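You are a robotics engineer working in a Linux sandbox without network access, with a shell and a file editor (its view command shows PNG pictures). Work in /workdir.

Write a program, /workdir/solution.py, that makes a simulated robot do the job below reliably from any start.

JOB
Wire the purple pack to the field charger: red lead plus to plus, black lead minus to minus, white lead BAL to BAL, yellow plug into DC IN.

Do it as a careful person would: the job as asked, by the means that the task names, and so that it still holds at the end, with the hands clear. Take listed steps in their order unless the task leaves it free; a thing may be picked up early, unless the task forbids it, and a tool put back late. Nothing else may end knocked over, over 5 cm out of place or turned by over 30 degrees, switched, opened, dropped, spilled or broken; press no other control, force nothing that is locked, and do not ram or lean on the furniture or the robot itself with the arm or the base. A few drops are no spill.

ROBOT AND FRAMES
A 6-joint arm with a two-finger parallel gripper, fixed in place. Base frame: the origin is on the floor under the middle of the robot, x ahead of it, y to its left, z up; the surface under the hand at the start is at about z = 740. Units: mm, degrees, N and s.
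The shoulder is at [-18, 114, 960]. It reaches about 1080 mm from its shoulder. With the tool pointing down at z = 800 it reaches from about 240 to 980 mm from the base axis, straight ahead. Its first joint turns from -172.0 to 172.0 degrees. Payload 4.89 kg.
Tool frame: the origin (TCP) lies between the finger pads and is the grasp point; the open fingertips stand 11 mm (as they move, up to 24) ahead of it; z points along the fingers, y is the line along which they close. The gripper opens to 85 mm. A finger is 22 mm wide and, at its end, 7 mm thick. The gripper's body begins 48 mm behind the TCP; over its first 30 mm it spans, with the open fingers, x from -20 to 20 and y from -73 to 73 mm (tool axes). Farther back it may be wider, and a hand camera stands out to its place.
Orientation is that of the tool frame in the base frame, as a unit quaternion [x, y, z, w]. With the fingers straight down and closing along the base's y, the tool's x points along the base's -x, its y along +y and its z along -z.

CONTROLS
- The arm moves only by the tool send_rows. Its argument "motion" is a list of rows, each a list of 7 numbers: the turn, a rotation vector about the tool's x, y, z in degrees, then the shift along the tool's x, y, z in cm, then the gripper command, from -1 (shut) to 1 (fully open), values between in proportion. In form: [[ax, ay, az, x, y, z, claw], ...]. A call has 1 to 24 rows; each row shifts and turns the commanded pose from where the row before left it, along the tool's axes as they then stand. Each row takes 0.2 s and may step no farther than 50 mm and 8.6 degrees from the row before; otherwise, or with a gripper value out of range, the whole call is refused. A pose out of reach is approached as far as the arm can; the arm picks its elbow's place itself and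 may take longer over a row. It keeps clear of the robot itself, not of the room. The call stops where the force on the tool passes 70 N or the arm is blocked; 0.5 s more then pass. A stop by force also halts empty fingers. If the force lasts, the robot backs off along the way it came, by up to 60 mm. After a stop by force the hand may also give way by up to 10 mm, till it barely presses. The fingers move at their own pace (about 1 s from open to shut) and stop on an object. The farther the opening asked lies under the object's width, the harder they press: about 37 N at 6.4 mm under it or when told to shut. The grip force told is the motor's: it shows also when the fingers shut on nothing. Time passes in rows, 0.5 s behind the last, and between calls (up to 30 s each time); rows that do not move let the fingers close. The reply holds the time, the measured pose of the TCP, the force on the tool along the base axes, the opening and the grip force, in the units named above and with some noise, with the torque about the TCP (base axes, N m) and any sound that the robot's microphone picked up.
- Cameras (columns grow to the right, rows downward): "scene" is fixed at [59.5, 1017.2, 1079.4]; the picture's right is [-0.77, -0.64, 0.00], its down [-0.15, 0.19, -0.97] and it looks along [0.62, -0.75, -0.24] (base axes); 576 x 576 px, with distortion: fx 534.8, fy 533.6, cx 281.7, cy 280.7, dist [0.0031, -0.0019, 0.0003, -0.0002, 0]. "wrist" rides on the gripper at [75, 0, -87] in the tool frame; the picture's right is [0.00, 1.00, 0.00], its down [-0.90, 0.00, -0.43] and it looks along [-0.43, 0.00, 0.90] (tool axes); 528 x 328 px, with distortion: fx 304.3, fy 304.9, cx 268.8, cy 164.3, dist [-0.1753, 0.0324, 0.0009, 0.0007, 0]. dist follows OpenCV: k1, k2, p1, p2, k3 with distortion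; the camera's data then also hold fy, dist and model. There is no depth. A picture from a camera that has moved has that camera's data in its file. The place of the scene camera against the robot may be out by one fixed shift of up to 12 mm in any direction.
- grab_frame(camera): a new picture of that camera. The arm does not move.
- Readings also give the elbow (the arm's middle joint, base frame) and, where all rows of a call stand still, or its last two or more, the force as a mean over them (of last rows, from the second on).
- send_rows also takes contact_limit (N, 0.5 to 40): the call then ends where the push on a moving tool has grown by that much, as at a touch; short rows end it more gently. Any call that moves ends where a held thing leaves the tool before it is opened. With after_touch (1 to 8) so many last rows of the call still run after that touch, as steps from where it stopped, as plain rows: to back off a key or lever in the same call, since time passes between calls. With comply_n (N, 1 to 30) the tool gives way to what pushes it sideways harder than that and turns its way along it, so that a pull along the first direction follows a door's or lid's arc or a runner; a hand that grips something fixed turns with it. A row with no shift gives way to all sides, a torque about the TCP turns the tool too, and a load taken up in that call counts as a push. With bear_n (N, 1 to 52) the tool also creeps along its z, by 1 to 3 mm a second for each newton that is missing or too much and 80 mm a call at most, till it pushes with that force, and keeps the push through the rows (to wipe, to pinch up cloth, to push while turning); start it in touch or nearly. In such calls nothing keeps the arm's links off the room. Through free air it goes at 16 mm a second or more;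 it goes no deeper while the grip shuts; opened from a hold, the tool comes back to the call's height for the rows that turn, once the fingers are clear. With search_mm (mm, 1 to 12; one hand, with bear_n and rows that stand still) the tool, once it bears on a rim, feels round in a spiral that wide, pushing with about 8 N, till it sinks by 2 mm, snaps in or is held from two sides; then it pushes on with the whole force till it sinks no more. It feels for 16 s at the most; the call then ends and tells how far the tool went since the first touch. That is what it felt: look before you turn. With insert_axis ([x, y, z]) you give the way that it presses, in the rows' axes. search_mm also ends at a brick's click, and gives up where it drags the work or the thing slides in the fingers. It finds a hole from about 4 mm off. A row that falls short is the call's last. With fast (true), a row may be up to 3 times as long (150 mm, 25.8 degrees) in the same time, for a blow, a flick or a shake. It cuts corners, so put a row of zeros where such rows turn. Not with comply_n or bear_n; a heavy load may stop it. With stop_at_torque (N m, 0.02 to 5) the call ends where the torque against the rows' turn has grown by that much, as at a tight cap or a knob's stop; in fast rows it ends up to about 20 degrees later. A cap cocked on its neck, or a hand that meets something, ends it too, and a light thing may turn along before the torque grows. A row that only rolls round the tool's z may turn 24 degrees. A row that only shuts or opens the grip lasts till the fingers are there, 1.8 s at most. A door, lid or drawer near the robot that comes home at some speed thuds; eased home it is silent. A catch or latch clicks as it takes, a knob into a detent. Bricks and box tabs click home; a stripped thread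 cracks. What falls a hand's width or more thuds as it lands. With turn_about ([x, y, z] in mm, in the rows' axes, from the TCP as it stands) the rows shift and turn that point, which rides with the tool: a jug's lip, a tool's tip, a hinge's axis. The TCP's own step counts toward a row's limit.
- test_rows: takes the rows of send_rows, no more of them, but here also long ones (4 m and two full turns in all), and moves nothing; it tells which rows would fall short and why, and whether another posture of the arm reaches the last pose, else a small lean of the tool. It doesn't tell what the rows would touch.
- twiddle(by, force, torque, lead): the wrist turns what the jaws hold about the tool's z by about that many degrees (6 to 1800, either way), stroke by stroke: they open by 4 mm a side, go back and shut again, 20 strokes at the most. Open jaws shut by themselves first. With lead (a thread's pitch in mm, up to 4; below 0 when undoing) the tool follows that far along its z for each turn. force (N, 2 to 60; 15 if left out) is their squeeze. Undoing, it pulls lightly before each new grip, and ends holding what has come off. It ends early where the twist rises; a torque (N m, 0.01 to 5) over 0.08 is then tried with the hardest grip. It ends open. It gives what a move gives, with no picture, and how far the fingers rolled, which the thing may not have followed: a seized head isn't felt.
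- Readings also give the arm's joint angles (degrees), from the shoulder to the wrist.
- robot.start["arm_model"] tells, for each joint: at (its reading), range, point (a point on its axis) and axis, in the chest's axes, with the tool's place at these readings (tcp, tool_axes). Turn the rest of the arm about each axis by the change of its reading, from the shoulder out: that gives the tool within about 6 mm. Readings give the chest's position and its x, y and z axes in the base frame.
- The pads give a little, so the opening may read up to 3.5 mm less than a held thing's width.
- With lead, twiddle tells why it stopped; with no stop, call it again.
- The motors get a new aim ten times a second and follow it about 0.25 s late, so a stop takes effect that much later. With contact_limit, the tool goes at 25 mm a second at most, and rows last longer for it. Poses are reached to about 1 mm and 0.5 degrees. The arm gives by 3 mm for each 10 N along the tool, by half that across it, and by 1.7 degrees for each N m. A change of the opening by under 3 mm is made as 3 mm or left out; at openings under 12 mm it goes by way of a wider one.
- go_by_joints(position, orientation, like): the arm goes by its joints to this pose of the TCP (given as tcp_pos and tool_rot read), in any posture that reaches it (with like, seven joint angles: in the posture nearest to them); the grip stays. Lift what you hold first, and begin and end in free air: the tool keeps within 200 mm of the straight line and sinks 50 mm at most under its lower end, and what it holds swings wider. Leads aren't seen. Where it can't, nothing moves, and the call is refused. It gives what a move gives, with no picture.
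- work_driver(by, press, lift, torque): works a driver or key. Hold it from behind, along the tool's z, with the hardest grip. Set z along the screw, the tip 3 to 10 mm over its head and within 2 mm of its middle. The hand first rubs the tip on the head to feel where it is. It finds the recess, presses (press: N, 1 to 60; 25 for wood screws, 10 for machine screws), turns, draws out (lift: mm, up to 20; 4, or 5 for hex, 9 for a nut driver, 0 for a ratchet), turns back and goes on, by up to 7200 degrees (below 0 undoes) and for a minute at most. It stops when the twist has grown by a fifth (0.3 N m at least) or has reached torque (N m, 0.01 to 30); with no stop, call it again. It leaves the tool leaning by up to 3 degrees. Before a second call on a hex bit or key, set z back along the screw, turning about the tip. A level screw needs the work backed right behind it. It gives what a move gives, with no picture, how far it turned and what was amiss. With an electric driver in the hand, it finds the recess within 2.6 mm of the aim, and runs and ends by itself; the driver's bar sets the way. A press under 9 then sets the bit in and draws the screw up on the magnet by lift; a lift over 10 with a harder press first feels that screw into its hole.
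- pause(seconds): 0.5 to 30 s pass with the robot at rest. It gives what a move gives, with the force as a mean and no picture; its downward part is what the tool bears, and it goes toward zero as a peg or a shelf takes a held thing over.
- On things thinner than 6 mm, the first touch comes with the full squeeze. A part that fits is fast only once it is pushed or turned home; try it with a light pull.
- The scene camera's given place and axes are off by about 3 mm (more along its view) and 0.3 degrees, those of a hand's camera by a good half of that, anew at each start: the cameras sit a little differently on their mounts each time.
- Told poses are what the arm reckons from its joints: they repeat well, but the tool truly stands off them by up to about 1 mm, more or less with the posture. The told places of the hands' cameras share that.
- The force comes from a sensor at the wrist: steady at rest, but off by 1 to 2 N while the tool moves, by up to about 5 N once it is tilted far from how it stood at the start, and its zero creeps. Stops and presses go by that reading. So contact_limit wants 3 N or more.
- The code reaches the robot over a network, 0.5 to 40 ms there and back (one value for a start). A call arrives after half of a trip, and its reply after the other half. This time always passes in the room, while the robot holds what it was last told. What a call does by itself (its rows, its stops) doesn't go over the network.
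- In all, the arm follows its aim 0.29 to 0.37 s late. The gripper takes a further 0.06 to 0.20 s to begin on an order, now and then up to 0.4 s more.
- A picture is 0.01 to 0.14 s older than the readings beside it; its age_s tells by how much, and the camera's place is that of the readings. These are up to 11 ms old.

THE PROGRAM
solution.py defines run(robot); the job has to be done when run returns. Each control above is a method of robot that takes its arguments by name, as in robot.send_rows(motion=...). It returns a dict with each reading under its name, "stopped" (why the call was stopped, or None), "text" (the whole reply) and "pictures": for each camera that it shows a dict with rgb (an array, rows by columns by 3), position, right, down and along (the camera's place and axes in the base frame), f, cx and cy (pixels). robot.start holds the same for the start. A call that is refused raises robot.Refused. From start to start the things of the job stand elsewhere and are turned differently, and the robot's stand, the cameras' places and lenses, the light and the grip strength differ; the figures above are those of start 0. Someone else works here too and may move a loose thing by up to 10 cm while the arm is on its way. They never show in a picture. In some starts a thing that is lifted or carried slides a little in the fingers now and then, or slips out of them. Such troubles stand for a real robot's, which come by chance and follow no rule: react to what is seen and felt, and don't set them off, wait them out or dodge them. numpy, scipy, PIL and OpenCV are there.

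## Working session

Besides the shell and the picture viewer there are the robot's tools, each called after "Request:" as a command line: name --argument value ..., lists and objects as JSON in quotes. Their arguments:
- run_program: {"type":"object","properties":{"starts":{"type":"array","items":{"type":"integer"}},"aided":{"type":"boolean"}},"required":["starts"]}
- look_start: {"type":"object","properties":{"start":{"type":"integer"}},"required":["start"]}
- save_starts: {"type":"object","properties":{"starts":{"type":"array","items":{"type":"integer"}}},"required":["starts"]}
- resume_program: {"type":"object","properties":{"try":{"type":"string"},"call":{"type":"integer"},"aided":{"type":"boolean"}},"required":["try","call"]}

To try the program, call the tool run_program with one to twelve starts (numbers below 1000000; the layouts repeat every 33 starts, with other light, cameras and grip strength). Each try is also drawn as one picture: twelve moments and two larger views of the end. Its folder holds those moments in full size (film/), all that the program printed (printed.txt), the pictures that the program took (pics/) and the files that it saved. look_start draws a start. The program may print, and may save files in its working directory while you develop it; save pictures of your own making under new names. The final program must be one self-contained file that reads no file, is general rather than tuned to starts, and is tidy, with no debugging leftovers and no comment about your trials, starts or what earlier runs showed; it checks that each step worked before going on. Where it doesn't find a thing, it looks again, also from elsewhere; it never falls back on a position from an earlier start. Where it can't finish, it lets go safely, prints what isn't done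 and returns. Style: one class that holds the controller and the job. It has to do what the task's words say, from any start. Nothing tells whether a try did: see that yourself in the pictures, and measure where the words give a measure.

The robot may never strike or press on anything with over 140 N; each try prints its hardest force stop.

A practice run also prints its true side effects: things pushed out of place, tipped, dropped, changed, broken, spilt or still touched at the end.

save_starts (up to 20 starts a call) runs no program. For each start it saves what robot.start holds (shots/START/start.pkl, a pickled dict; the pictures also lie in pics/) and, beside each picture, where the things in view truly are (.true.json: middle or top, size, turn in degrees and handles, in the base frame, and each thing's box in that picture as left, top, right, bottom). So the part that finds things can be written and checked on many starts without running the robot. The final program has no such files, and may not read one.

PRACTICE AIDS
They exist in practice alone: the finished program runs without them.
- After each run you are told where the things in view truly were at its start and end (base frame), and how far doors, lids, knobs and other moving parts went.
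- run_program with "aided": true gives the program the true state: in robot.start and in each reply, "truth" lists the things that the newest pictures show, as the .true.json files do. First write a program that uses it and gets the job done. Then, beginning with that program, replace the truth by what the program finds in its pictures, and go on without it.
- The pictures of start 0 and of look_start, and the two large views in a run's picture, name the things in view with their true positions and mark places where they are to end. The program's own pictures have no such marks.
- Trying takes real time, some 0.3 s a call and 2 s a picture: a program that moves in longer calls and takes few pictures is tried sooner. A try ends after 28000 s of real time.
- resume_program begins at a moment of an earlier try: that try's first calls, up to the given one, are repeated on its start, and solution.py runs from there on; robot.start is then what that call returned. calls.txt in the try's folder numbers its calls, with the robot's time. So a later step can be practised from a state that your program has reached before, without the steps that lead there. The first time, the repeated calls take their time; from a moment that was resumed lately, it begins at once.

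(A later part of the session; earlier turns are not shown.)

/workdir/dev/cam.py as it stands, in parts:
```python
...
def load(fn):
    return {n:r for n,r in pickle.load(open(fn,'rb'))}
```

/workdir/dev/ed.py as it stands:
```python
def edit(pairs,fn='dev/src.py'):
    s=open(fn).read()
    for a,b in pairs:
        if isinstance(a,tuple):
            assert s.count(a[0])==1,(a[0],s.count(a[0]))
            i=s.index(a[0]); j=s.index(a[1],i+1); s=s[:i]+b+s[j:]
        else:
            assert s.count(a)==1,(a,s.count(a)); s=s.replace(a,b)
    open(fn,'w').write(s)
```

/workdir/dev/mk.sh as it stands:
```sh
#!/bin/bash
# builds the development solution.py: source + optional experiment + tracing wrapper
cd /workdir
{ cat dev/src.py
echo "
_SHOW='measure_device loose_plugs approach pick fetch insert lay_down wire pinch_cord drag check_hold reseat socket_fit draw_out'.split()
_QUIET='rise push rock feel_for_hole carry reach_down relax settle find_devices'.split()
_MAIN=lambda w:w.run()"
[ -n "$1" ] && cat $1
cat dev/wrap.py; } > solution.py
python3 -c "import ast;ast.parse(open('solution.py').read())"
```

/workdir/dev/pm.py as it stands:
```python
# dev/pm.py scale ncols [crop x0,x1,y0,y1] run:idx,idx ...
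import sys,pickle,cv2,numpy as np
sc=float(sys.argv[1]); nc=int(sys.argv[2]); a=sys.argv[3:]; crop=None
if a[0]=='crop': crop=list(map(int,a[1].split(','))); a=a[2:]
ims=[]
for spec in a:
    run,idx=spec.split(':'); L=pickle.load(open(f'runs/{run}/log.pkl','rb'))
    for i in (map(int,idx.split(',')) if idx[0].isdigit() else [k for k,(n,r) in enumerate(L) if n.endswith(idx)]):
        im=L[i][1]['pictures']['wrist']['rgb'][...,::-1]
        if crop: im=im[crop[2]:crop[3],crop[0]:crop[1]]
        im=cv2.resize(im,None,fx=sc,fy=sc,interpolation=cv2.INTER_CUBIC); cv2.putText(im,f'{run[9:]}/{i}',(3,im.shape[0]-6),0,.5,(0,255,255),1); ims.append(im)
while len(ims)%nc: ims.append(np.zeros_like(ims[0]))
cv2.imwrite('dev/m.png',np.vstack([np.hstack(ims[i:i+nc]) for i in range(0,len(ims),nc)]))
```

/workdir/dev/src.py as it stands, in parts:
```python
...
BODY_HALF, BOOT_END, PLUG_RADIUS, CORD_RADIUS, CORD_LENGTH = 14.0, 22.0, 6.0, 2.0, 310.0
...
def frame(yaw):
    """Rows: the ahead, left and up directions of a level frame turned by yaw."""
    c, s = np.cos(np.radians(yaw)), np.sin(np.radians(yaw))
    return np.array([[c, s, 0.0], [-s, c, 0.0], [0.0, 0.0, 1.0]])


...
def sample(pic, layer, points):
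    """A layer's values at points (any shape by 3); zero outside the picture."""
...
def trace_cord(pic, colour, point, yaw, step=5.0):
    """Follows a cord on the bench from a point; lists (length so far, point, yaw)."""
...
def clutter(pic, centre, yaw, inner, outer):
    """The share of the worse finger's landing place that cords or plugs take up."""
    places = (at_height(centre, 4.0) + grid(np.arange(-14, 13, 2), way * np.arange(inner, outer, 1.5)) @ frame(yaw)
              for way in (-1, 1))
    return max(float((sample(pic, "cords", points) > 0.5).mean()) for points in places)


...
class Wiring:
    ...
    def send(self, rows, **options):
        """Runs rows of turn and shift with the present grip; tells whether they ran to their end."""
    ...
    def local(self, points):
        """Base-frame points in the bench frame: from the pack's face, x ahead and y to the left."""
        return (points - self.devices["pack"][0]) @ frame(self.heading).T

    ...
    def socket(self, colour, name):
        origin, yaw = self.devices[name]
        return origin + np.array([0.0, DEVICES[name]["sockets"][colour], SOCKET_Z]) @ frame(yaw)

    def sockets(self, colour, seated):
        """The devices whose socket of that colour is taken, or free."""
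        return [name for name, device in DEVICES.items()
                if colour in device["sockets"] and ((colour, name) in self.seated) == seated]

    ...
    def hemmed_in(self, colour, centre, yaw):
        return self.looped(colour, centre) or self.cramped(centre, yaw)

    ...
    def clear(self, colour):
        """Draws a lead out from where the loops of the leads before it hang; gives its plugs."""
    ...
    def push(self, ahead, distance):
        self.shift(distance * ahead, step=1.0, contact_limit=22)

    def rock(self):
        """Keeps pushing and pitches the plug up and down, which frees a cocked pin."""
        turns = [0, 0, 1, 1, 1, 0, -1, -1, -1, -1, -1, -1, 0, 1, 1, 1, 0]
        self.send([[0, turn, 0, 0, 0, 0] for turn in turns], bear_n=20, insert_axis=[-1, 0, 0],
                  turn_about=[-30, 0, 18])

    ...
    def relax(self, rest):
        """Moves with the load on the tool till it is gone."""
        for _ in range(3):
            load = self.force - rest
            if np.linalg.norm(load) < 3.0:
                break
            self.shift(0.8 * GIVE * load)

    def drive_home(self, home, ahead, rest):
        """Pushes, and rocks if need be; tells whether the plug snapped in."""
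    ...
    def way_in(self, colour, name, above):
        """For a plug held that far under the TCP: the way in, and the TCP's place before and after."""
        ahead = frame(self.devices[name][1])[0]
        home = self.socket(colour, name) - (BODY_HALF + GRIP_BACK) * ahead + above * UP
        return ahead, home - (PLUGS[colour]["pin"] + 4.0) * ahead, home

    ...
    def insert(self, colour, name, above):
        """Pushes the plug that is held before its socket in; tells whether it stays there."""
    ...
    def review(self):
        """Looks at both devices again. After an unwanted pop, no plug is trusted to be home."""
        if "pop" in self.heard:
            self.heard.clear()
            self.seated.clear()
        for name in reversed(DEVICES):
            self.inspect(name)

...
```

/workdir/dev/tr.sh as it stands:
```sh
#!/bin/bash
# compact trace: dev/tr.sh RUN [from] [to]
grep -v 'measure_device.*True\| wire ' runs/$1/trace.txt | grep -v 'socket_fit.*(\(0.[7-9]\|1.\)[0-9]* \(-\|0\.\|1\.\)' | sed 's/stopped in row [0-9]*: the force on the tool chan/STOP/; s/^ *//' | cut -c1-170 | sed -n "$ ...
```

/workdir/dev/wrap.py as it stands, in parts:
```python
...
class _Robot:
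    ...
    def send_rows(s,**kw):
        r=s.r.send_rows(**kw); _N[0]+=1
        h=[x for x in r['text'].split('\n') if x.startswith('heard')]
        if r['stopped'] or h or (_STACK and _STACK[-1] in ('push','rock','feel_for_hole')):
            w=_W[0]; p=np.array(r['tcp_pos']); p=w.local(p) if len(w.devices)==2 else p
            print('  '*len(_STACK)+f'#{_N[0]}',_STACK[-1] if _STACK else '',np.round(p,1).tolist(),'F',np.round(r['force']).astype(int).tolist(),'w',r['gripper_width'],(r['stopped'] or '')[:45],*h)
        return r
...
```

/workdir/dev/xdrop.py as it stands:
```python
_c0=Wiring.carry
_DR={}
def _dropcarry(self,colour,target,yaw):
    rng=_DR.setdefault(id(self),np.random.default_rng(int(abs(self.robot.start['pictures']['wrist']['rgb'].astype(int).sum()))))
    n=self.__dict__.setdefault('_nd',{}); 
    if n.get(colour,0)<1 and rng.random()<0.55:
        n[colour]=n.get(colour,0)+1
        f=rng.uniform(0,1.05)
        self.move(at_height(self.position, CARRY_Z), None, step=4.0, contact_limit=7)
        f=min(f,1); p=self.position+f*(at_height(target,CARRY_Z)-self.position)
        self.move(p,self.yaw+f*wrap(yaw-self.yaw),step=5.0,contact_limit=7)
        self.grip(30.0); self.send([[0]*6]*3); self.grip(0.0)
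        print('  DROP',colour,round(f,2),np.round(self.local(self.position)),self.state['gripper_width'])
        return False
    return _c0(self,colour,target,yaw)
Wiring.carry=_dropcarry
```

```bash
cd /workdir && dev/tr.sh 019_start65 1 200 | grep -v "push\|socket_fit" | cut -c1-150; echo; dev/tr.sh 019_start69 1 200 | grep -B6 -A3 "insert white charger" | cut -c1-150
```

```text
#10-13 p3 t20 loose_plugs red -> ((1.17 <-75,119,6> 2.25) (1.15 <-69,15,6> 2.62)) 
#13-16 p4 t25 approach red -> (1.23 <-75,119,6> 2.62) err -0.3 -0.2 -0 z746 tilt90 clutter 0.00
#16-20 p4 t32 pick red -> 19.2 w 13.6 back 3.5
#24-32 p5 t55 insert red charger -> True 
#37-40 p7 t63 loose_plugs red -> ((1.16 <-66,17,6> -29.2)) 
#40-43 p8 t68 approach red -> (1.22 <-65,16,6> -29.6) err 0.4 -0.2 -2 z746 tilt90 clutter 0.00
#43-47 p8 t74 pick red -> 18.6 w 13.6 back 3.5
#51-58 p9 t93 insert red pack -> True 
#63-66 p11 t101 loose_plugs white -> ((1.03 <-185,168,6> -35.9) (1.03 <-122,250,6> -35.1)) 
#66-78 p15 t114 loose_plugs black -> ((1.11 <-149,-33,6> -26.6) (1.04 <-80,53,6> -28.9)) 
#78-85 p16 t124 pinch_cord black -> True 
#78-89 p16 t137 fetch black -> True w 22.0
#89-93 p17 t141 loose_plugs black -> ((0.95 <-194,83,6> -8.9) (0.90 <-211,4,6> -3.0)) 
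#93-96 p18 t144 approach black -> (0.98 <-195,82,6> -9.2) err -1.0 -0.9 -0 z746 tilt90 clutter 0.00
#96-100 p18 t152 pick black -> 18.7 w 13.6 back 3.5
DROP black 0.36 [-143.  116.   78.] 0.0
INHAND False black [  5.8   0.1 -50.2] 89 w 0.0
#106-107 p19 t163 lay_down black -> None 
#111-117 p22 t173 loose_plugs black -> ((1.12 <-206,-3,6> -24.9) (0.89 <-134,115,6> -11.1)) 
#117-124 p23 t184 pinch_cord black -> True 
#117-128 p23 t193 fetch black -> True w 22.3
#128-132 p24 t197 loose_plugs black -> ((0.91 <-208,86,6> -8.1) (0.90 <-210,-1,6> -8.5)) 
#132-135 p25 t200 approach black -> (0.97 <-208,86,6> -7.4) err -0.2 -0.2 1 z746 tilt90 clutter 0.00
#135-139 p25 t207 pick black -> 19.5 w 13.6 back 3.5
#144-152 p26 t234 insert black charger -> True 
#157-160 p28 t243 loose_plugs black -> ((1.03 <-197,-6,6> -81.9)) 
#160-163 p29 t248 approach black -> (1.10 <-197,-8,6> -80.4) err 0.9 -0.2 -0 z746 tilt90 clutter 0.00
#163-167 p29 t255 pick black -> 18.6 w 13.6 back 3.5
#172-180 p30 t280 insert black pack -> True 
#185-188 p32 t288 loose_plugs white -> ((1.04 <-185,168,6> -34.8) (1.04 <-123,250,6> -38.9)) 
#188-191 p33 t292 approach white -> (1.06 <-186,168,6> -37.8) err -0.2 0.0 -1 z746 tilt90 clutter 0.00
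#191-195 p33 t300 pick white -> 18.4 w 16.7 back 3.5
DROP white 1 [-35. -42.  79.] 0.0
INHAND False white [  9.1   2.5 -43.7] 101 w 0.0
#203-204 p34 t321 lay_down white -> None 
#208-211 p36 t328 loose_plugs white -> ((1.05 <-114,211,6> 62.6) (0.77 <-37,-38,6> -27.8)) 
#211-211 p36 t328 fetch white -> False w 85.2
#211-214 p37 t330 loose_plugs white -> ((1.05 <-113,211,6> 61.9) (0.73 <-39,-37,6> -27.4)) 
#214-214 p37 t330 fetch white -> False w 85.2
#214-217 p38 t333 loose_plugs white -> ((1.04 <-113,211,6> 62.2) (0.74 <-37,-38,6> -27.5)) 
#217-220 p39 t338 approach white -> (1.02 <-114,211,6> 63.4) err -0.6 -0.2 0 z746 tilt90 clutter 0.34
#220-220 p39 t338 fetch white -> False w 27.3
#220-223 p40 t341 loose_plugs white -> ((1.05 <-114,211,6> 61.9) (0.79 <-26,-43,6> -30.4)) 
#223-226 p41 t346 approach white -> (1.01 <-114,211,6> 63.4) err -0.9 -0.7 0 z746 tilt90 clutter 0.34
#226-226 p41 t346 fetch white -> False w 27.3
#226-229 p42 t350 loose_plugs white -> ((1.06 <-114,211,6> 61.9) (0.75 <-38,-37,6> -27.4)) 
#229-232 p43 t354 approach white -> (0.99 <-114,211,6> 63.4) err -1.0 -1.0 0 z746 tilt90 clutter 0.35
#232-232 p43 t354 fetch white -> False w 27.3
#232-235 p44 t358 loose_plugs white -> ((1.05 <-114,211,6> 61.9) (0.74 <-39,-37,6> -27.4)) 
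#235-238 p45 t363 approach white -> (1.01 <-114,211,6> 63.4) err -0.8 -0.8 0 z746 tilt90 clutter 0.36
#238-238 p45 t363 fetch white -> False w 26.7
#238-241 p46 t367 loose_plugs white -> ((1.07 <-114,211,6> 62.6) (0.75 <-38,-37,6> -27.4)) 
#241-244 p47 t371 approach white -> (1.01 <-114,211,6> 63.8) err -0.8 -0.8 1 z746 tilt90 clutter 0.35
#244-244 p47 t371 fetch white -> False w 26.7
#244-247 p48 t375 loose_plugs white -> ((1.05 <-114,211,6> 61.9) (0.73 <-38,-38,6> -27.5)) 
#247-250 p49 t380 approach white -> (1.02 <-114,211,6> 63.0) err -0.8 -1.1 0 z746 tilt90 clutter 0.34
#250-257 p50 t392 pinch_cord white -> True 
#250-261 p50 t403 fetch white -> True w 22.0
#261-265 p51 t409 loose_plugs white -> ((1.08 <-119,9,6> -18.1) (1.04 <-145,187,6> 17.4)) 
#265-268 p52 t412 approach white -> (1.04 <-120,9,6> -16.2) err -0.8 -0.5 -1 z746 tilt90 clutter 0.40
#268-275 p53 t424 pinch_cord white -> True 
#268-279 p53 t433 fetch white -> True w 22.3
#279-283 p54 t439 loose_plugs white -> ((1.07 <-211,33,6> -4.4) (1.06 <-226,170,6> 8.9)) 
#283-286 p55 t443 approach white -> (1.03 <-211,33,6> -5.5) err -0.5 -0.3 -0 z746 tilt90 clutter 0.00
#286-290 p55 t450 pick white -> 19.4 w 16.7 back 3.5
#295-297 p56 t470 insert white pack -> True 
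#302-305 p58 t478 loose_plugs white -> ((1.08 <-207,166,6> 90.4)) 
#305-308 p59 t484 approach white -> (1.02 <-208,166,6> 91.9) err -0.4 -0.3 -0 z746 tilt90 clutter 0.00
#308-312 p59 t491 pick white -> 19.5 w 16.7 back 3.5
#317-323 p60 t514 insert white charger -> True 
#328-331 p62 t522 loose_plugs yellow -> ((0.88 <-91,303,6> 5.1)) 
#331-334 p63 t526 approach yellow -> (0.95 <-91,304,6> 6.2) err -0.1 -0.5 0 z746 tilt90 clutter 0.00
#334-338 p63 t533 pick yellow -> 19.0 w 13.6 back 3.5
DROP yellow 0.45 [-69. 282.  78.] 0.0
INHAND False yellow [ -2.6  -0.2 -53.2] 90 w 0.0
#344-345 p64 t544 lay_down yellow -> None 
#349-352 p66 t552 loose_plugs yellow -> ((0.92 <-70,280,6> 11.9)) 
#352-355 p67 t555 approach yellow -> (0.97 <-70,282,6> 10.8) err -0.4 0.3 -0 z746 tilt90 clutter 0.00
#355-359 p67 t563 pick yellow -> 19.4 w 13.6 back 3.5
#363-367 p68 t579 insert yellow charger -> True 
All seven plugs are home.

#260-267 p44 t443 pinch_cord white -> True 
#260-270 p44 t450 fetch white -> True w 21.5
#270-274 p45 t455 loose_plugs white -> ((1.08 <-209,159,6> 93.0)) 
#274-277 p46 t460 approach white -> (1.07 <-208,160,6> 90.8) err 1.1 0.3 -0 z746 tilt90 clutter 0.00
#277-281 p46 t468 pick white -> 18.6 w 16.8 back 3.5
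#289 push [-18.6, 135.4, 50.3] F [8, 1, -3] w 17.2 STOP heard: snap
#286-291 p47 t490 insert white charger -> True 
#296-296 p48 t494 socket_fit white charger -> (0.98 2.00) 
#296-299 p49 t499 loose_plugs yellow -> ((0.89 <-120,333,6> -4.1)) 
#299-302 p50 t505 approach yellow -> (0.98 <-119,333,6> -3.4) err -1.4 -0.2 -0 z746 tilt90 clutter 0.00
```

```bash
cd /workdir && python3 - <<'E'
import glob,pickle,numpy as np
v=[]
for f in sorted(glob.glob('runs/01[679]*/log.pkl')):
    L=pickle.load(open(f,'rb'))
    for n,r in L[::-1]:
        T=r.get('truth') or []
        W=[t for t in T if t['name']=='white plug']; R=[t for t in T if t['name']=='red plug']
        if W and R and 'measure' in n:
            w=max(W,key=lambda t:t['centre'][1]); rr=max(R,key=lambda t:t['centre'][1])
            if abs(rr['centre'][1]-w['centre'][1]-80)<3: v.append((f[9:-8],round(w['centre'][0]-rr['centre'][0],1))); break
print(v)
E
python3 dev/pm.py 1.0 2 019_start65:38,39,35,51
```

```text
[('start36', -3.0), ('start38', -3.0), ('start39', -4.0), ('start40', -4.0), ('start42', -3.0), ('start44', -3.0), ('start45', -4.0), ('start49', -3.0), ('start51', -4.0), ('start41', -4.0), ('start52', -3.0), ('start54', -4.0), ('start55', -3.0), ('start56', -3.0), ('start57', -4.0), ('start59', -4.0), ('start60', -4.0), ('start61', -4.0), ('start62', -4.0), ('start63', -3.0), ('start64', -3.0), ('start65', -3.0), ('start67', -4.0), ('start69', -5.0), ('start71', -3.0), ('start73', -4.0), ('start75', -4.0)]
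```

View /workdir/dev/m.png

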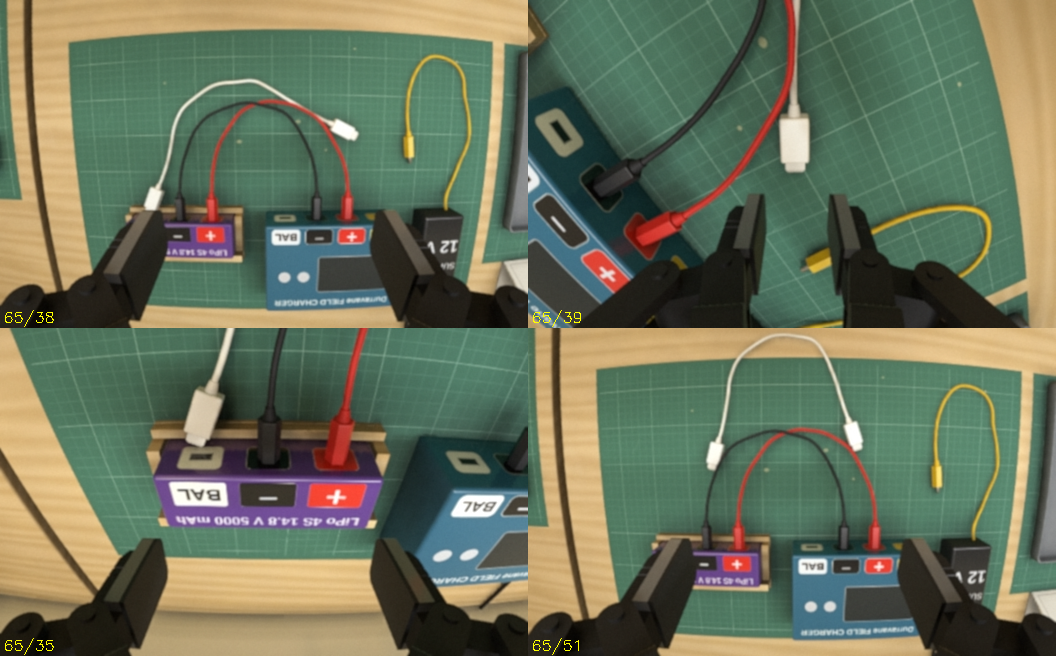

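```bash
cd /workdir && python3 - <<'E'
import sys; sys.path.insert(0,'dev')
from ed import edit
edit([
('        self.heard = set()  # a plug goes home with a "snap" and comes loose with a "pop"\n','        self.latched = 0  # plugs heard to snap in, less those heard to pop out\n'),
('''                    self.heard |= {sound for sound in ("snap", "pop") if sound in line}
''','''                    self.latched += line.count("snap") - line.count("pop")
'''),
(('    def drive_home(self','    def way_in(self'),'''    def drive_home(self, home, ahead, rest, feel=False):
        """Pushes, and rocks if need be; tells whether the plug snapped in."""
        before = self.latched
        if feel:
            self.feel_for_hole()
        if self.latched <= before:
            self.push(ahead, (home - self.position) @ ahead + 6.0)
        if self.latched <= before and (home - self.position) @ ahead < 12.0:
            self.rock()
        if self.latched > before and (rest - self.force) @ ahead < 6.0:
            self.press()
        self.relax(rest)
        return self.latched > before

'''),
('''    def feel_for_hole(self):
''','''    def press(self):
        self.send([[0] * 6] * 3, bear_n=10, insert_axis=[-1, 0, 0])

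    def feel_for_hole(self):
'''),
('        before = set(self.heard)\n',''),
('        self.heard = before\n',''),
('''        rest = self.force
        self.heard.discard("snap")
        for feel''','''        rest = self.force
        for feel'''),
('''            if feel:
                self.feel_for_hole()
            if self.drive_home(home, ahead, rest):
''','''            if self.drive_home(home, ahead, rest, feel):
'''),
('''            self.heard.discard("snap")
''',''),
(('    def review(self):','        for name in reversed'),'''    def review(self):
        """Looks at both devices again. If some plug popped loose unseen, none is trusted."""
        if self.latched < len(self.seated):
            self.seated.clear()
'''),
(('    def fetch(self','        best_length'),'''    def cord_spots(self, colour, pic, centre, yaw):
        """Where the cord that leaves a plug lies free to be pinched; lists (length so far, point, yaw)."""
        return [(length, point, way)
                for length, point, way in trace_cord(pic, colour, centre - BOOT_END * frame(yaw)[0], yaw + 180)
                if not self.hemmed_in(colour, point, way) and sample(pic, colour, point) > 0.4
                and clutter(pic, point, way, 6.0, 20.0) < 0.04]

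    def fetch(self, colour, fit, others, swerve=0):
        """Draws a lead back by its cord, so that a plug comes into the open; tells whether it came."""
        score, centre, yaw, pic = fit
        anchors = [self.socket(colour, name) - (BODY_HALF + BOOT_END) * frame(self.heading)[0]
                   for name in self.sockets(colour, True)]
        loose = len(self.sockets(colour, False)) == 2
        looped = self.looped(colour, centre)
        spots = [spot for spot in self.cord_spots(colour, pic, centre, yaw) if 25 <= spot[0] <= CORD_LENGTH - 100]
        if not spots:
            far_ends = [(other[3], *other[1:3]) for other in others if np.linalg.norm(other[1] - centre) > 18]
            far_ends += [(pic, anchor + BOOT_END * frame(self.heading)[0], self.heading) for anchor in anchors]
            spots = [(CORD_LENGTH - length, point, way) for end in far_ends
                     for length, point, way in self.cord_spots(colour, *end) if 100 <= length <= CORD_LENGTH - 25]
        if not spots:
            return False
'''),
('self.fetch(colour, max(inside, key=lambda fit: self.local(fit[1])[0])):','self.fetch(colour, max(inside, key=lambda fit: self.local(fit[1])[0]), fits):'),
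('self.fetch(colour, fit, swerve)','self.fetch(colour, fit, fits, swerve)'),
('self.fetch(colour, (*close[:3], fit[3]), swerve)','self.fetch(colour, (*close[:3], fit[3]), fits, swerve)'),
])
E
sed -i "s/_QUIET='rise push rock/_QUIET='rise push press rock/" dev/mk.sh; sed -i "s/in ('push','rock','feel_for_hole')/in ('push','rock','feel_for_hole','press')/" dev/wrap.py; dev/mk.sh dev/xdrop.py; dev/tr.sh 019_start71 1 200 | grep -v "push\|socket_fit\|insert.*True\|pick.*w 1[36]" | cut -c1-120 | sed -n 10,75p
```

```text
#59-62 p11 t97 loose_plugs red -> ((1.09 <-28,38,6> -25.1)) 
#62-65 p12 t101 approach red -> (0.87 <-27,40,6> -26.6) err 1.1 -0.2 -2 z756 tilt89 clutter 0.00
#65-72 p13 t111 pinch_cord red -> True 
#65-75 p13 t117 fetch red -> True w 22.0
#75-79 p14 t122 loose_plugs red -> ((1.20 <-89,47,6> -44.1)) 
#79-82 p15 t126 approach red -> (1.20 <-86,48,6> -44.1) err -1.6 0.5 -0 z747 tilt85 clutter 0.51
#85 reach_down [-76.9, 39.7, 35.3] F [0, 0, 1] w 24.0 STOPg
#82-85 p15 t131 pick red -> None w 24.0 back -12.0
#85-93 p16 t142 pinch_cord red -> True 
#85-96 p16 t148 fetch red -> True w 22.0
#96-100 p17 t153 loose_plugs red -> ((1.22 <-157,58,6> -62.6)) 
#100-103 p18 t158 approach red -> (1.24 <-152,59,6> -63.0) err -1.3 1.2 0 z748 tilt83 clutter 0.16
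#103-107 p18 t165 pick red -> 19.0 w 14.0 back -12.0
#107-111 p18 t170 lay_down red -> None 
#111-115 p19 t175 loose_plugs red -> ((1.22 <-175,30,6> -67.0)) 
#115-118 p20 t180 approach red -> (1.24 <-170,31,6> -67.4) err -2.1 0.4 -0 z747 tilt87 clutter 0.00
#140-143 p23 t220 loose_plugs white -> ((1.08 <-74,173,6> -6.2) (0.91 <-102,68,6> -1.50)) 
#143-150 p24 t232 pinch_cord white -> True 
#143-154 p24 t245 fetch white -> True w 22.0
#154-158 p25 t251 loose_plugs white -> ((1.11 <-238,45,6> 2.25) (1.08 <-213,159,6> 1.12)) 
#158-161 p26 t253 loose_plugs black -> ((1.14 <-79,-37,6> -5.5) (0.85 <-89,-141,6> -6.6)) 
#161-164 p27 t257 approach black -> (1.13 <-78,-36,6> -6.2) err -4.2 -0.0 -1 z746 tilt90 clutter 0.00
INHAND True black [ 4.1 -0.4 -0.4] 90 w 13.6
#184-187 p30 t299 loose_plugs black -> ((1.16 <-96,-58,6> -61.1)) 
#187-190 p31 t304 approach black -> (1.23 <-93,-55,6> -61.5) err -2.4 -0.3 -0 z746 tilt90 clutter 0.00
DROP black 1 [-44.   1.  78.] 0.0
INHAND False black [ 13.5  -1.3 -47.5] 98 w 0.0
#200-201 p32 t324 lay_down black -> None 
#205-208 p34 t330 loose_plugs black -> ((0.81 <-29,-1,6> -27.8)) 
#208-211 p35 t335 approach black -> (1.00 <-27,1,6> -26.2) err -0.5 0.2 -1 z752 tilt98 clutter 0.00
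#211-218 p36 t344 pinch_cord black -> True 
#211-221 p36 t351 fetch black -> True w 22.4
#221-225 p37 t355 loose_plugs black -> ((1.14 <-79,31,6> -26.2)) 
#225-232 p38 t366 pinch_cord black -> True 
#225-235 p38 t374 fetch black -> True w 22.4
#235-239 p39 t378 loose_plugs black -> ((1.20 <-138,45,6> -40.0)) 
#239-246 p40 t390 pinch_cord black -> True 
#239-250 p40 t398 fetch black -> True w 22.4
#250-254 p41 t403 loose_plugs black -> ((1.18 <-192,68,6> -56.2)) 
#254-257 p42 t407 approach black -> (1.18 <-189,70,6> -55.9) err -1.9 -0.3 0 z746 tilt90 clutter 0.00
#278-281 p45 t447 loose_plugs white -> ((1.11 <-239,44,6> -0.38) (1.07 <-216,168,6> 12.6)) 
#281-284 p46 t451 approach white -> (1.08 <-237,45,6> 1.12) err -3.0 0.1 0 z746 tilt90 clutter 0.00
INHAND True white [ 2.6 -0.2  0.6] 90 w 16.8
#305-308 p49 t493 loose_plugs white -> ((1.10 <-203,163,6> 88.1)) 
#308-311 p50 t498 approach white -> (1.12 <-199,160,6> 88.5) err -3.5 -0.2 0 z746 tilt90 clutter 0.00
#311-315 p50 t505 pick white -> 18.6 w 17.2 back 3.5
DROP white 0.67 [-92. 143.  77.] 0.0
INHAND False white [ 12.5  -5.5 -51. ] 84 w 0.0
#321-322 p51 t519 lay_down white -> None 
#326-329 p53 t527 loose_plugs white -> ((1.12 <-79,146,6> 41.5)) 
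#329-336 p54 t538 pinch_cord white -> True 
#329-339 p54 t545 fetch white -> True w 22.0
#339-343 p55 t549 loose_plugs white -> ((1.11 <-117,104,6> 44.5)) 
#343-350 p56 t561 pinch_cord white -> True 
#343-354 p56 t570 fetch white -> True w 22.0
#354-358 p57 t575 loose_plugs white -> ((1.10 <-218,80,6> 74.1)) 
#358-361 p58 t580 approach white -> (1.11 <-215,77,6> 72.6) err -3.3 -0.3 1 z746 tilt90 clutter 0.00
INHAND True white [ 4.1 -0.5 -0.1] 90 w 17.2
#379-382 p61 t620 loose_plugs yellow -> ((0.86 <-74,370,6> 0.00)) 
#382-385 p62 t625 approach yellow -> (0.93 <-71,371,6> 1.50) err -2.0 0.8 0 z746 tilt90 clutter 0.12
#385-392 p63 t635 pinch_cord yellow -> True 
#385-395 p63 t641 fetch yellow -> True w 22.0
#395-399 p64 t646 loose_plugs yellow -> ((0.94 <-91,358,6> -8.9)) 
#399-402 p65 t650 approach yellow -> (0.96 <-89,358,6> -9.2) err -1.9 0.3 -0 z746 tilt90 clutter 0.00
DROP yellow 0.45 [-69. 311.  78.] 0.0
INHAND False yellow [  7.8   8.4 -52.8] 90 w 0.0
```

Request:
run_program --starts '[65,66,68,70,72,74,76,77,78,79]' --aided true

```text
start 65: the program ran to its end; ended at 552 s after 342 calls; force stops 0; side effects: none; picture: runs/020_start65/film.png
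truly, at the start (base frame, mm): white lead middle [571.0, 93.0, 742.0]; white plug middle [678.0, 76.0, 746.0], turned -128.0 degrees; white plug middle [615.0, -6.0, 746.0], turned -128.0 degrees; red lead middle [633.0, -112.0, 742.0]; red plug middle [729.0, -55.0, 746.0], turned -87.0 degrees; red plug middle [735.0, -159.0, 746.0], turned -87.0 degrees; black lead middle [584.0, -121.0, 744.0]; black plug middle [693.0, -124.0, 746.0], turned -119.0 degrees; black plug middle [653.0, -209.0, 746.0], turned -115.0 degrees; yellow supply lead middle [668.0, 183.0, 743.0]; yellow plug middle [711.0, 130.0, 746.0], turned -84.0 degrees; purple hard-case pack middle [822.0, -175.0, 767.0], turned -90.0 degrees; orange receiver middle [608.0, -500.0, 748.0], turned -170.0 degrees; green receiver battery middle [708.0, -500.0, 755.0], turned -6.0 degrees; yellow battery keeper middle [503.0, -505.0, 744.0], turned -96.0 degrees
truly, at the end (base frame, mm): white lead middle [697.0, -129.0, 759.0]; white plug middle [785.0, -40.0, 772.0], turned -90.0 degrees; white plug middle [785.0, -216.0, 772.0], turned -90.0 degrees; red lead middle [696.0, -47.0, 756.0]; red plug middle [788.0, 40.0, 772.0], turned -90.0 degrees; red plug middle [789.0, -132.0, 772.0], turned -90.0 degrees; black lead middle [696.0, -88.0, 758.0]; black plug middle [788.0, 0.0, 772.0], turned -90.0 degrees; black plug middle [789.0, -174.0, 772.0], turned -90.0 degrees; yellow supply lead middle [700.0, 145.0, 750.0]; yellow plug middle [785.0, 80.0, 772.0], turned -90.0 degrees; purple hard-case pack middle [822.0, -175.0, 767.0], turned -90.0 degrees; green receiver battery middle [708.0, -500.0, 755.0], turned -6.0 degrees
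seated 7/7 pics 57 fetch [a-z]=4 lay_down [a-z]=3 DROP=3 INHAND=3

start 66: the program ran to its end; ended at 455 s after 264 calls; force stops 0; side effects: none; picture: runs/020_start66/film.png
truly, at the start (base frame, mm): white lead middle [553.0, 494.0, 742.0]; white plug middle [650.0, 544.0, 746.0], turned -91.0 degrees; white plug middle [648.0, 440.0, 746.0], turned -91.0 degrees; red lead middle [484.0, 382.0, 743.0]; red plug middle [565.0, 458.0, 747.0], turned -74.0 degrees; red plug middle [595.0, 359.0, 746.0], turned -74.0 degrees; black lead middle [522.0, 267.0, 742.0]; black plug middle [631.0, 290.0, 746.0], turned -106.0 degrees; black plug middle [603.0, 190.0, 746.0], turned -106.0 degrees; yellow supply lead middle [573.0, 690.0, 743.0]; yellow plug middle [625.0, 646.0, 746.0], turned -87.0 degrees; green receiver battery middle [608.0, 0.0, 755.0], turned -6.0 degrees; orange receiver middle [508.0, 0.0, 748.0], turned -170.0 degrees; black servo middle [558.0, -90.0, 762.0], turned 84.0 degrees; black servo middle [488.0, -90.0, 762.0], turned -82.0 degrees; black servo middle [628.0, -90.0, 762.0], turned -95.0 degrees
truly, at the end (base frame, mm): white lead middle [596.0, 371.0, 758.0]; white plug middle [684.0, 460.0, 772.0], turned -90.0 degrees; white plug middle [685.0, 283.0, 771.0], turned -90.0 degrees; red lead middle [596.0, 453.0, 756.0]; red plug middle [688.0, 540.0, 772.0], turned -90.0 degrees; red plug middle [689.0, 367.0, 772.0], turned -90.0 degrees; black lead middle [596.0, 413.0, 757.0]; black plug middle [688.0, 500.0, 772.0], turned -90.0 degrees; black plug middle [689.0, 325.0, 772.0], turned -90.0 degrees; yellow supply lead middle [599.0, 642.0, 750.0]; yellow plug middle [685.0, 580.0, 772.0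], turned -90.0 degrees; purple hard-case pack middle [722.0, 325.0, 767.0], turned -90.0 degrees; green receiver battery middle [608.0, 0.0, 755.0], turned -6.0 degrees; orange receiver middle [508.0, 0.0, 748.0], turned -170.0 degrees
seated 7/7 pics 42 fetch [a-z]=2 lay_down [a-z]=1 rock=1 DROP=1 INHAND=5

start 68: the program ran to its end; ended at 542 s after 316 calls; force stops 0; side effects: none; picture: runs/020_start68/film.png
truly, at the start (base frame, mm): white lead middle [469.0, 423.0, 744.0]; white plug middle [548.0, 498.0, 746.0], turned -73.0 degrees; white plug middle [575.0, 400.0, 746.0], turned -75.0 degrees; red lead middle [493.0, 418.0, 742.0]; red plug middle [599.0, 455.0, 746.0], turned -99.0 degrees; red plug middle [583.0, 350.0, 746.0], turned -98.0 degrees; black lead middle [522.0, 232.0, 742.0]; black plug middle [611.0, 299.0, 746.0], turned -80.0 degrees; black plug middle [629.0, 197.0, 746.0], turned -80.0 degrees; yellow supply lead middle [554.0, 715.0, 743.0]; yellow plug middle [568.0, 687.0, 746.0], turned -87.0 degrees
truly, at the end (base frame, mm): white lead middle [596.0, 371.0, 759.0]; white plug middle [685.0, 460.0, 772.0], turned -90.0 degrees; white plug middle [685.0, 283.0, 772.0], turned -90.0 degrees; red lead middle [596.0, 453.0, 756.0]; red plug middle [688.0, 540.0, 772.0], turned -90.0 degrees; red plug middle [689.0, 367.0, 772.0], turned -90.0 degrees; black lead middle [596.0, 412.0, 757.0]; black plug middle [688.0, 500.0, 772.0], turned -90.0 degrees; black plug middle [689.0, 325.0, 772.0], turned -90.0 degrees; yellow supply lead middle [601.0, 632.0, 750.0]; yellow plug middle [685.0, 580.0, 772.0], turned -90.0 degrees; purple hard-case pack middle [722.0, 325.0, 767.0], turned -90.0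 degrees; green receiver battery middle [608.0, 0.0, 755.0], turned -6.0 degrees; orange receiver middle [508.0, 0.0, 748.0], turned -170.0 degrees
seated 7/7 pics 52 fetch [a-z]=3 lay_down [a-z]=2 reseat [a-z]=1 rock=1 DROP=2 INHAND=4

start 70: the program ran to its end; ended at 386 s after 241 calls; force stops 0; side effects: none; picture: runs/020_start70/film.png
truly, at the start (base frame, mm): white lead middle [578.0, 326.0, 744.0]; white plug middle [624.0, 427.0, 746.0], turned -58.0 degrees; white plug middle [704.0, 293.0, 746.0], turned -87.0 degrees; red lead middle [588.0, 330.0, 742.0]; red plug middle [700.0, 352.0, 746.0], turned -105.0 degrees; red plug middle [668.0, 253.0, 746.0], turned -107.0 degrees; black lead middle [652.0, 85.0, 742.0]; black plug middle [715.0, 178.0, 746.0], turned -61.0 degrees; black plug middle [764.0, 87.0, 746.0], turned -61.0 degrees; yellow supply lead middle [675.0, 604.0, 743.0]; yellow plug middle [729.0, 575.0, 746.0], turned -97.0 degrees; purple hard-case pack middle [822.0, 225.0, 767.0], turned -90.0 degrees
truly, at the end (base frame, mm): white lead middle [696.0, 271.0, 759.0]; white plug middle [785.0, 360.0, 772.0], turned -90.0 degrees; white plug middle [785.0, 184.0, 772.0], turned -90.0 degrees; red lead middle [696.0, 352.0, 756.0]; red plug middle [788.0, 440.0, 772.0], turned -90.0 degrees; red plug middle [789.0, 267.0, 772.0], turned -90.0 degrees; black lead middle [696.0, 313.0, 758.0]; black plug middle [788.0, 400.0, 772.0], turned -90.0 degrees; black plug middle [789.0, 225.0, 772.0], turned -90.0 degrees; yellow supply lead middle [700.0, 531.0, 749.0]; yellow plug middle [785.0, 480.0, 772.0], turned -90.0 degrees; purple hard-case pack middle [822.0, 225.0, 767.0], turned -90.0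 degrees; green receiver battery middle [708.0, -100.0, 755.0], turned -6.0 degrees
seated 7/7 pics 40 fetch [a-z]=1 lay_down [a-z]=1 DROP=1 INHAND=1

start 72: the program ran to its end; ended at 546 s after 335 calls; force stops 0; side effects: none; picture: runs/020_start72/film.png
truly, at the start (base frame, mm): white lead middle [500.0, 460.0, 744.0]; white plug middle [600.0, 503.0, 746.0], turned -95.0 degrees; white plug middle [590.0, 399.0, 746.0], turned -95.0 degrees; red lead middle [557.0, 400.0, 742.0]; red plug middle [648.0, 466.0, 746.0], turned -82.0 degrees; red plug middle [663.0, 363.0, 746.0], turned -82.0 degrees; black lead middle [541.0, 251.0, 742.0]; black plug middle [643.0, 296.0, 746.0], turned -94.0 degrees; black plug middle [637.0, 192.0, 746.0], turned -94.0 degrees; yellow supply lead middle [630.0, 684.0, 743.0]; yellow plug middle [692.0, 644.0, 746.0], turned -84.0 degrees; purple hard-case pack middle [772.0, 325.0, 767.0], turned -90.0 degrees
truly, at the end (base frame, mm): white lead middle [646.0, 371.0, 759.0]; white plug middle [735.0, 460.0, 772.0], turned -90.0 degrees; white plug middle [735.0, 284.0, 772.0], turned -90.0 degrees; red lead middle [645.0, 454.0, 756.0]; red plug middle [738.0, 540.0, 772.0], turned -89.0 degrees; red plug middle [739.0, 367.0, 772.0], turned -91.0 degrees; black lead middle [646.0, 413.0, 758.0]; black plug middle [738.0, 500.0, 772.0], turned -90.0 degrees; black plug middle [739.0, 325.0, 772.0], turned -90.0 degrees; yellow supply lead middle [650.0, 644.0, 750.0]; yellow plug middle [735.0, 580.0, 772.0], turned -90.0 degrees; purple hard-case pack middle [772.0, 325.0, 767.0], turned -90.0 degrees; green receiver battery middle [658.0, 0.0, 755.0], turned -6.0 degrees; orange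 receiver middle [558.0, 0.0, 748.0], turned -170.0 degrees
seated 7/7 pics 56 fetch [a-z]=4 lay_down [a-z]=3 DROP=3 INHAND=3 fetch .* False=1

start 74: the program ran to its end; ended at 448 s after 287 calls; force stops 0; side effects: none; picture: runs/020_start74/film.png
truly, at the start (base frame, mm): white lead middle [445.0, 553.0, 742.0]; white plug middle [540.0, 605.0, 746.0], turned -90.0 degrees; white plug middle [541.0, 501.0, 746.0], turned -90.0 degrees; red lead middle [502.0, 360.0, 742.0]; red plug middle [566.0, 452.0, 746.0], turned -62.0 degrees; red plug middle [615.0, 360.0, 746.0], turned -62.0 degrees; black lead middle [533.0, 180.0, 742.0]; black plug middle [595.0, 272.0, 746.0], turned -62.0 degrees; black plug middle [645.0, 181.0, 746.0], turned -62.0 degrees; yellow supply lead middle [563.0, 688.0, 743.0]; yellow plug middle [599.0, 640.0, 746.0], turned -83.0 degrees
truly, at the end (base frame, mm): white lead middle [596.0, 371.0, 758.0]; white plug middle [684.0, 460.0, 772.0], turned -90.0 degrees; white plug middle [685.0, 283.0, 771.0], turned -90.0 degrees; red lead middle [596.0, 453.0, 756.0]; red plug middle [688.0, 540.0, 772.0], turned -90.0 degrees; red plug middle [689.0, 367.0, 772.0], turned -90.0 degrees; black lead middle [596.0, 412.0, 757.0]; black plug middle [688.0, 500.0, 772.0], turned -90.0 degrees; black plug middle [689.0, 325.0, 772.0], turned -90.0 degrees; yellow supply lead middle [599.0, 642.0, 750.0]; yellow plug middle [685.0, 580.0, 772.0], turned -90.0 degrees; purple hard-case pack middle [722.0, 325.0, 767.0], turned -90.0 degrees; green receiver battery middle [608.0, 0.0, 755.0], turned -6.0 degrees; orange receiver middle [508.0, 0.0, 748.0], turned -170.0 degrees
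seated 7/7 pics 48 fetch [a-z]=1 lay_down [a-z]=3 DROP=3 INHAND=6

start 76: the program ran to its end; ended at 490 s after 294 calls; force stops 0; side effects: none; picture: runs/020_start76/film.png
truly, at the start (base frame, mm): white lead middle [502.0, 49.0, 742.0]; white plug middle [585.0, 118.0, 746.0], turned -78.0 degrees; white plug middle [606.0, 20.0, 746.0], turned -78.0 degrees; red lead middle [574.0, -37.0, 744.0]; red plug middle [719.0, -38.0, 746.0], turned -105.0 degrees; red plug middle [557.0, -160.0, 746.0], turned -156.0 degrees; black lead middle [599.0, -153.0, 742.0]; black plug middle [669.0, -69.0, 746.0], turned -72.0 degrees; black plug middle [719.0, -187.0, 746.0], turned -84.0 degrees; yellow supply lead middle [675.0, 302.0, 743.0]; yellow plug middle [730.0, 277.0, 746.0], turned -92.0 degrees; purple hard-case pack middle [822.0, -75.0, 767.0], turned -90.0 degrees
truly, at the end (base frame, mm): white lead middle [697.0, -29.0, 759.0]; white plug middle [785.0, 60.0, 772.0], turned -90.0 degrees; white plug middle [785.0, -117.0, 772.0], turned -90.0 degrees; red lead middle [696.0, 55.0, 756.0]; red plug middle [788.0, 140.0, 772.0], turned -90.0 degrees; red plug middle [789.0, -33.0, 772.0], turned -90.0 degrees; black lead middle [697.0, 12.0, 757.0]; black plug middle [788.0, 100.0, 772.0], turned -90.0 degrees; black plug middle [789.0, -75.0, 772.0], turned -90.0 degrees; yellow supply lead middle [700.0, 232.0, 750.0]; yellow plug middle [785.0, 180.0, 772.0], turned -90.0 degrees; purple hard-case pack middle [822.0, -75.0, 767.0], turned -90.0 degrees; green receiver battery middle [708.0, -400.0, 755.0], turned -6.0 degrees; orange receiver middle [608.0, -400.0, 748.0], turned -170.0 degrees
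seated 7/7 pics 49 fetch [a-z]=2 lay_down [a-z]=3 DROP=2 INHAND=2 fetch .* False=1

start 77: the program ran to its end; ended at 546 s after 336 calls; force stops 0; side effects: none; picture: runs/020_start77/film.png
truly, at the start (base frame, mm): white lead middle [512.0, 599.0, 742.0]; white plug middle [620.0, 613.0, 746.0], turned -111.0 degrees; white plug middle [582.0, 516.0, 746.0], turned -111.0 degrees; red lead middle [546.0, 420.0, 742.0]; red plug middle [654.0, 450.0, 746.0], turned -102.0 degrees; red plug middle [632.0, 348.0, 746.0], turned -102.0 degrees; black lead middle [553.0, 175.0, 742.0]; black plug middle [624.0, 261.0, 746.0], turned -67.0 degrees; black plug middle [664.0, 165.0, 746.0], turned -67.0 degrees; yellow supply lead middle [565.0, 704.0, 743.0]; yellow plug middle [605.0, 676.0, 746.0], turned -88.0 degrees
truly, at the end (base frame, mm): white lead middle [596.0, 371.0, 759.0]; white plug middle [685.0, 460.0, 772.0], turned -90.0 degrees; white plug middle [685.0, 284.0, 772.0], turned -91.0 degrees; red lead middle [596.0, 454.0, 756.0]; red plug middle [688.0, 540.0, 772.0], turned -90.0 degrees; red plug middle [689.0, 367.0, 772.0], turned -90.0 degrees; black lead middle [596.0, 410.0, 757.0]; black plug middle [688.0, 500.0, 772.0], turned -89.0 degrees; black plug middle [688.0, 326.0, 772.0], turned -91.0 degrees; yellow supply lead middle [600.0, 633.0, 750.0]; yellow plug middle [685.0, 580.0, 772.0], turned -90.0 degrees; purple hard-case pack middle [722.0, 325.0, 767.0], turned -90.0 degrees; green receiver battery middle [608.0, 0.0, 755.0], turned -6.0 degrees; orange receiver middle [508.0, 0.0, 748.0], turned -170.0 degrees
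seated 7/7 pics 54 fetch [a-z]=4 lay_down [a-z]=3 DROP=3 INHAND=3 fetch .* False=1

start 78: the program ran to its end; ended at 602 s after 369 calls; force stops 0; side effects: none; picture: runs/020_start78/film.png
truly, at the start (base frame, mm): white lead middle [527.0, 471.0, 742.0]; white plug middle [622.0, 523.0, 746.0], turned -90.0 degrees; white plug middle [623.0, 419.0, 746.0], turned -90.0 degrees; red lead middle [498.0, 397.0, 744.0]; red plug middle [592.0, 458.0, 746.0], turned -84.0 degrees; red plug middle [601.0, 354.0, 746.0], turned -85.0 degrees; black lead middle [503.0, 252.0, 742.0]; black plug middle [603.0, 300.0, 746.0], turned -92.0 degrees; black plug middle [600.0, 196.0, 746.0], turned -92.0 degrees; yellow supply lead middle [559.0, 719.0, 743.0]; yellow plug middle [582.0, 698.0, 746.0], turned -86.0 degrees; purple hard-case pack middle [722.0, 325.0, 767.0], turned -90.0 degrees
truly, at the end (base frame, mm): white lead middle [596.0, 371.0, 759.0]; white plug middle [684.0, 460.0, 772.0], turned -90.0 degrees; white plug middle [685.0, 283.0, 772.0], turned -90.0 degrees; red lead middle [596.0, 454.0, 756.0]; red plug middle [688.0, 540.0, 772.0], turned -90.0 degrees; red plug middle [689.0, 367.0, 772.0], turned -90.0 degrees; black lead middle [596.0, 412.0, 757.0]; black plug middle [688.0, 500.0, 772.0], turned -90.0 degrees; black plug middle [689.0, 325.0, 772.0], turned -90.0 degrees; yellow supply lead middle [601.0, 633.0, 750.0]; yellow plug middle [685.0, 580.0, 772.0], turned -90.0 degrees; purple hard-case pack middle [722.0, 325.0, 767.0], turned -90.0 degrees; green receiver battery middle [608.0, 0.0, 755.0], turned -6.0 degrees; orange receiver middle [508.0, 0.0, 748.0], turned -170.0 degrees
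seated 7/7 pics 61 fetch [a-z]=4 lay_down [a-z]=5 DROP=3 INHAND=4

start 79: the program ran to its end; ended at 590 s after 340 calls; force stops 0; side effects: none; picture: runs/020_start79/film.png
truly, at the start (base frame, mm): white lead middle [484.0, 440.0, 744.0]; white plug middle [462.0, 545.0, 746.0], turned -15.0 degrees; white plug middle [562.0, 518.0, 746.0], turned -18.0 degrees; red lead middle [553.0, 382.0, 743.0]; red plug middle [606.0, 477.0, 746.0], turned -58.0 degrees; red plug middle [667.0, 394.0, 746.0], turned -58.0 degrees; black lead middle [754.0, 239.0, 742.0]; black plug middle [717.0, 344.0, 746.0], turned -8.0 degrees; black plug middle [820.0, 329.0, 746.0], turned -8.0 degrees; yellow supply lead middle [408.0, 623.0, 743.0]; yellow plug middle [456.0, 658.0, 746.0], turned -38.0 degrees
truly, at the end (base frame, mm): white lead middle [654.0, 401.0, 759.0]; white plug middle [654.0, 526.0, 772.0], turned -45.0 degrees; white plug middle [780.0, 402.0, 772.0], turned -45.0 degrees; red lead middle [596.0, 459.0, 756.0]; red plug middle [600.0, 585.0, 772.0], turned -44.0 degrees; red plug middle [722.0, 464.0, 772.0], turned -45.0 degrees; black lead middle [625.0, 431.0, 757.0]; black plug middle [628.0, 557.0, 772.0], turned -45.0 degrees; black plug middle [752.0, 434.0, 772.0], turned -45.0 degrees; yellow supply lead middle [471.0, 589.0, 749.0]; yellow plug middle [569.0, 612.0, 772.0], turned -45.0 degrees; purple hard-case pack middle [776.0, 458.0, 767.0], turned -45.0 degrees; green receiver battery middle [925.0, 147.0, 755.0], turned 39.0 degrees; orange receiver middle [854.0, 76.0, 748.0], turned -125.0 degrees
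seated 7/7 pics 53 fetch [a-z]=3 lay_down [a-z]=3 rock=1 feel_for=1 DROP=2 INHAND=3
```

```bash
cd /workdir && grep -h -B1 " press " runs/020_start{66,74,77}/trace.txt | sed 's/stopped in row [0-9]*: the force on the tool chan/STOP/; s/^ *//' | cut -c1-110 | head -30; grep -B12 -A1 " reseat " runs/020_start68/trace.txt | sed 's/stopped in row [0-9]*: the force on the tool chan/STOP/; s/^ *//' | cut -c1-130 ; grep -c pop runs/020*/trace.txt | grep -v ':0'; grep -h -B8 -A3 "feel_for" runs/020_start79/trace.txt | sed 's/stopped in row [0-9]*: the force on the tool chan/STOP/; s/^ *//' | cut -c1-150
```

```text
#130 push [-19.1, -0.3, 51.0] F [-4, 2, 1] w 13.7 STOP heard: snap
#131 press [-19.1, -0.4, 51.0] F [-10, 2, 1] w 13.7 
--
#121 push [-22.1, 175.8, 51.4] F [-2, 1, -1] w 13.6 STOP heard: snap
#122 press [-22.0, 175.8, 51.5] F [-11, 1, 2] w 13.6 
--
#148 push [-19.1, -0.2, 49.9] F [-1, 0, -1] w 13.2 STOP heard: snap
#149 press [-19.1, -0.2, 49.9] F [-10, 2, 0] w 13.2 
--
#271 push [-20.4, 255.2, 50.9] F [-2, 1, 0] w 13.6 STOP heard: snap
#272 press [-20.4, 255.2, 50.9] F [-10, 1, 2] w 13.6 
--
#28 push [-19.7, 214.7, 51.3] F [-3, -3, -1] w 13.6 STOP heard: snap
#29 press [-19.7, 214.7, 51.3] F [-12, -5, 2] w 13.6 
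--
#137 push [-19.2, 175.0, 50.6] F [-3, -4, -1] w 13.6 STOP heard: snap
#138 press [-19.1, 175.1, 50.7] F [-11, -6, 1] w 13.6 
--
#165 push [-19.4, -0.2, 51.3] F [-1, 0, -1] w 13.6 STOP heard: snap
#166 press [-19.3, -0.3, 51.3] F [-10, -2, 1] w 13.6 
--
#272 push [-19.1, 134.8, 51.4] F [-1, 0, 0] w 17.2 STOP heard: snap
#273 press [-19.1, 134.8, 51.4] F [-10, -2, 2] w 17.2 
--
#320 push [-18.7, 254.6, 51.3] F [-2, 0, -1] w 13.6 STOP heard: snap
#321 press [-18.7, 254.7, 51.3] F [-12, -5, 2] w 13.6 
#162 push [-26.8, 175.3, 51.0] F [-4, -2, 2] w 13.6 STOP
#163 rock [-22.8, 175.2, 50.0] F [-16, -4, 1] w 13.6 
#167 draw_out [-23.3, 174.8, 49.7] F [-1, 0, -1] w 13.6 STOPg
#166-167 p26 t304 draw_out  -> False 
#158-167 p26 t304 insert black charger -> True 
#172-172 p27 t309 socket_fit black charger -> (0.81 4.0) 
#172-172 p27 t309 socket_fit red charger -> (0.92 -0.50) 
#168-172 p27 t309 measure_device charger -> True [702.2, 521.0] -0.57 side 1.40
#178 push [-17.9, 175.3, 50.0] F [-15, -4, 5] w 13.6  heard: snap
#186-186 p29 t331 socket_fit black charger -> (0.80 -1.00) 
#186-186 p29 t331 socket_fit red charger -> (0.95 0.50) 
#182-186 p29 t331 measure_device charger -> True [701.6, 520.8] 0.02 side 1.40
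#172-186 p29 t331 reseat black charger -> None 
#80-186 p29 t331 wire black -> True 
#26-27 p5 t46 lay_down red -> None 
#27-31 p6 t50 measure_device charger -> True [621.7, 579.0] 45.08 side -0.10
#31-34 p7 t55 loose_plugs red -> ((1.22 <-102,32,6> 18.9) (1.02 <-43,196,6> 44.1)) 
#34-37 p8 t59 approach red -> (1.03 <-42,195,6> 47.0) err 0.7 -0.1 1 z749 tilt78 clutter 0.00
#37-41 p8 t67 pick red -> 19.4 w 13.6 back 3.5
INHAND True red [-1.3 -0.2  2.2] 78 w 13.6
#49 push [-29.8, 214.8, 52.0] F [-2, -1, 2] w 13.6 STOP
#50-51 p9 t84 draw_out  -> True 
#55 feel_for_hole [-23.6, 215.2, 56.5] F [-2, -1, 0] w 13.6 stopped in row 3: it sank and bears again, or
#56 push [-23.6, 215.1, 56.6] F [-4, -1, 1] w 13.6 STOPg
#57 rock [-23.3, 215.2, 56.6] F [-12, -12, 5] w 13.6 
#60-61 p9 t115 draw_out  -> True 
```

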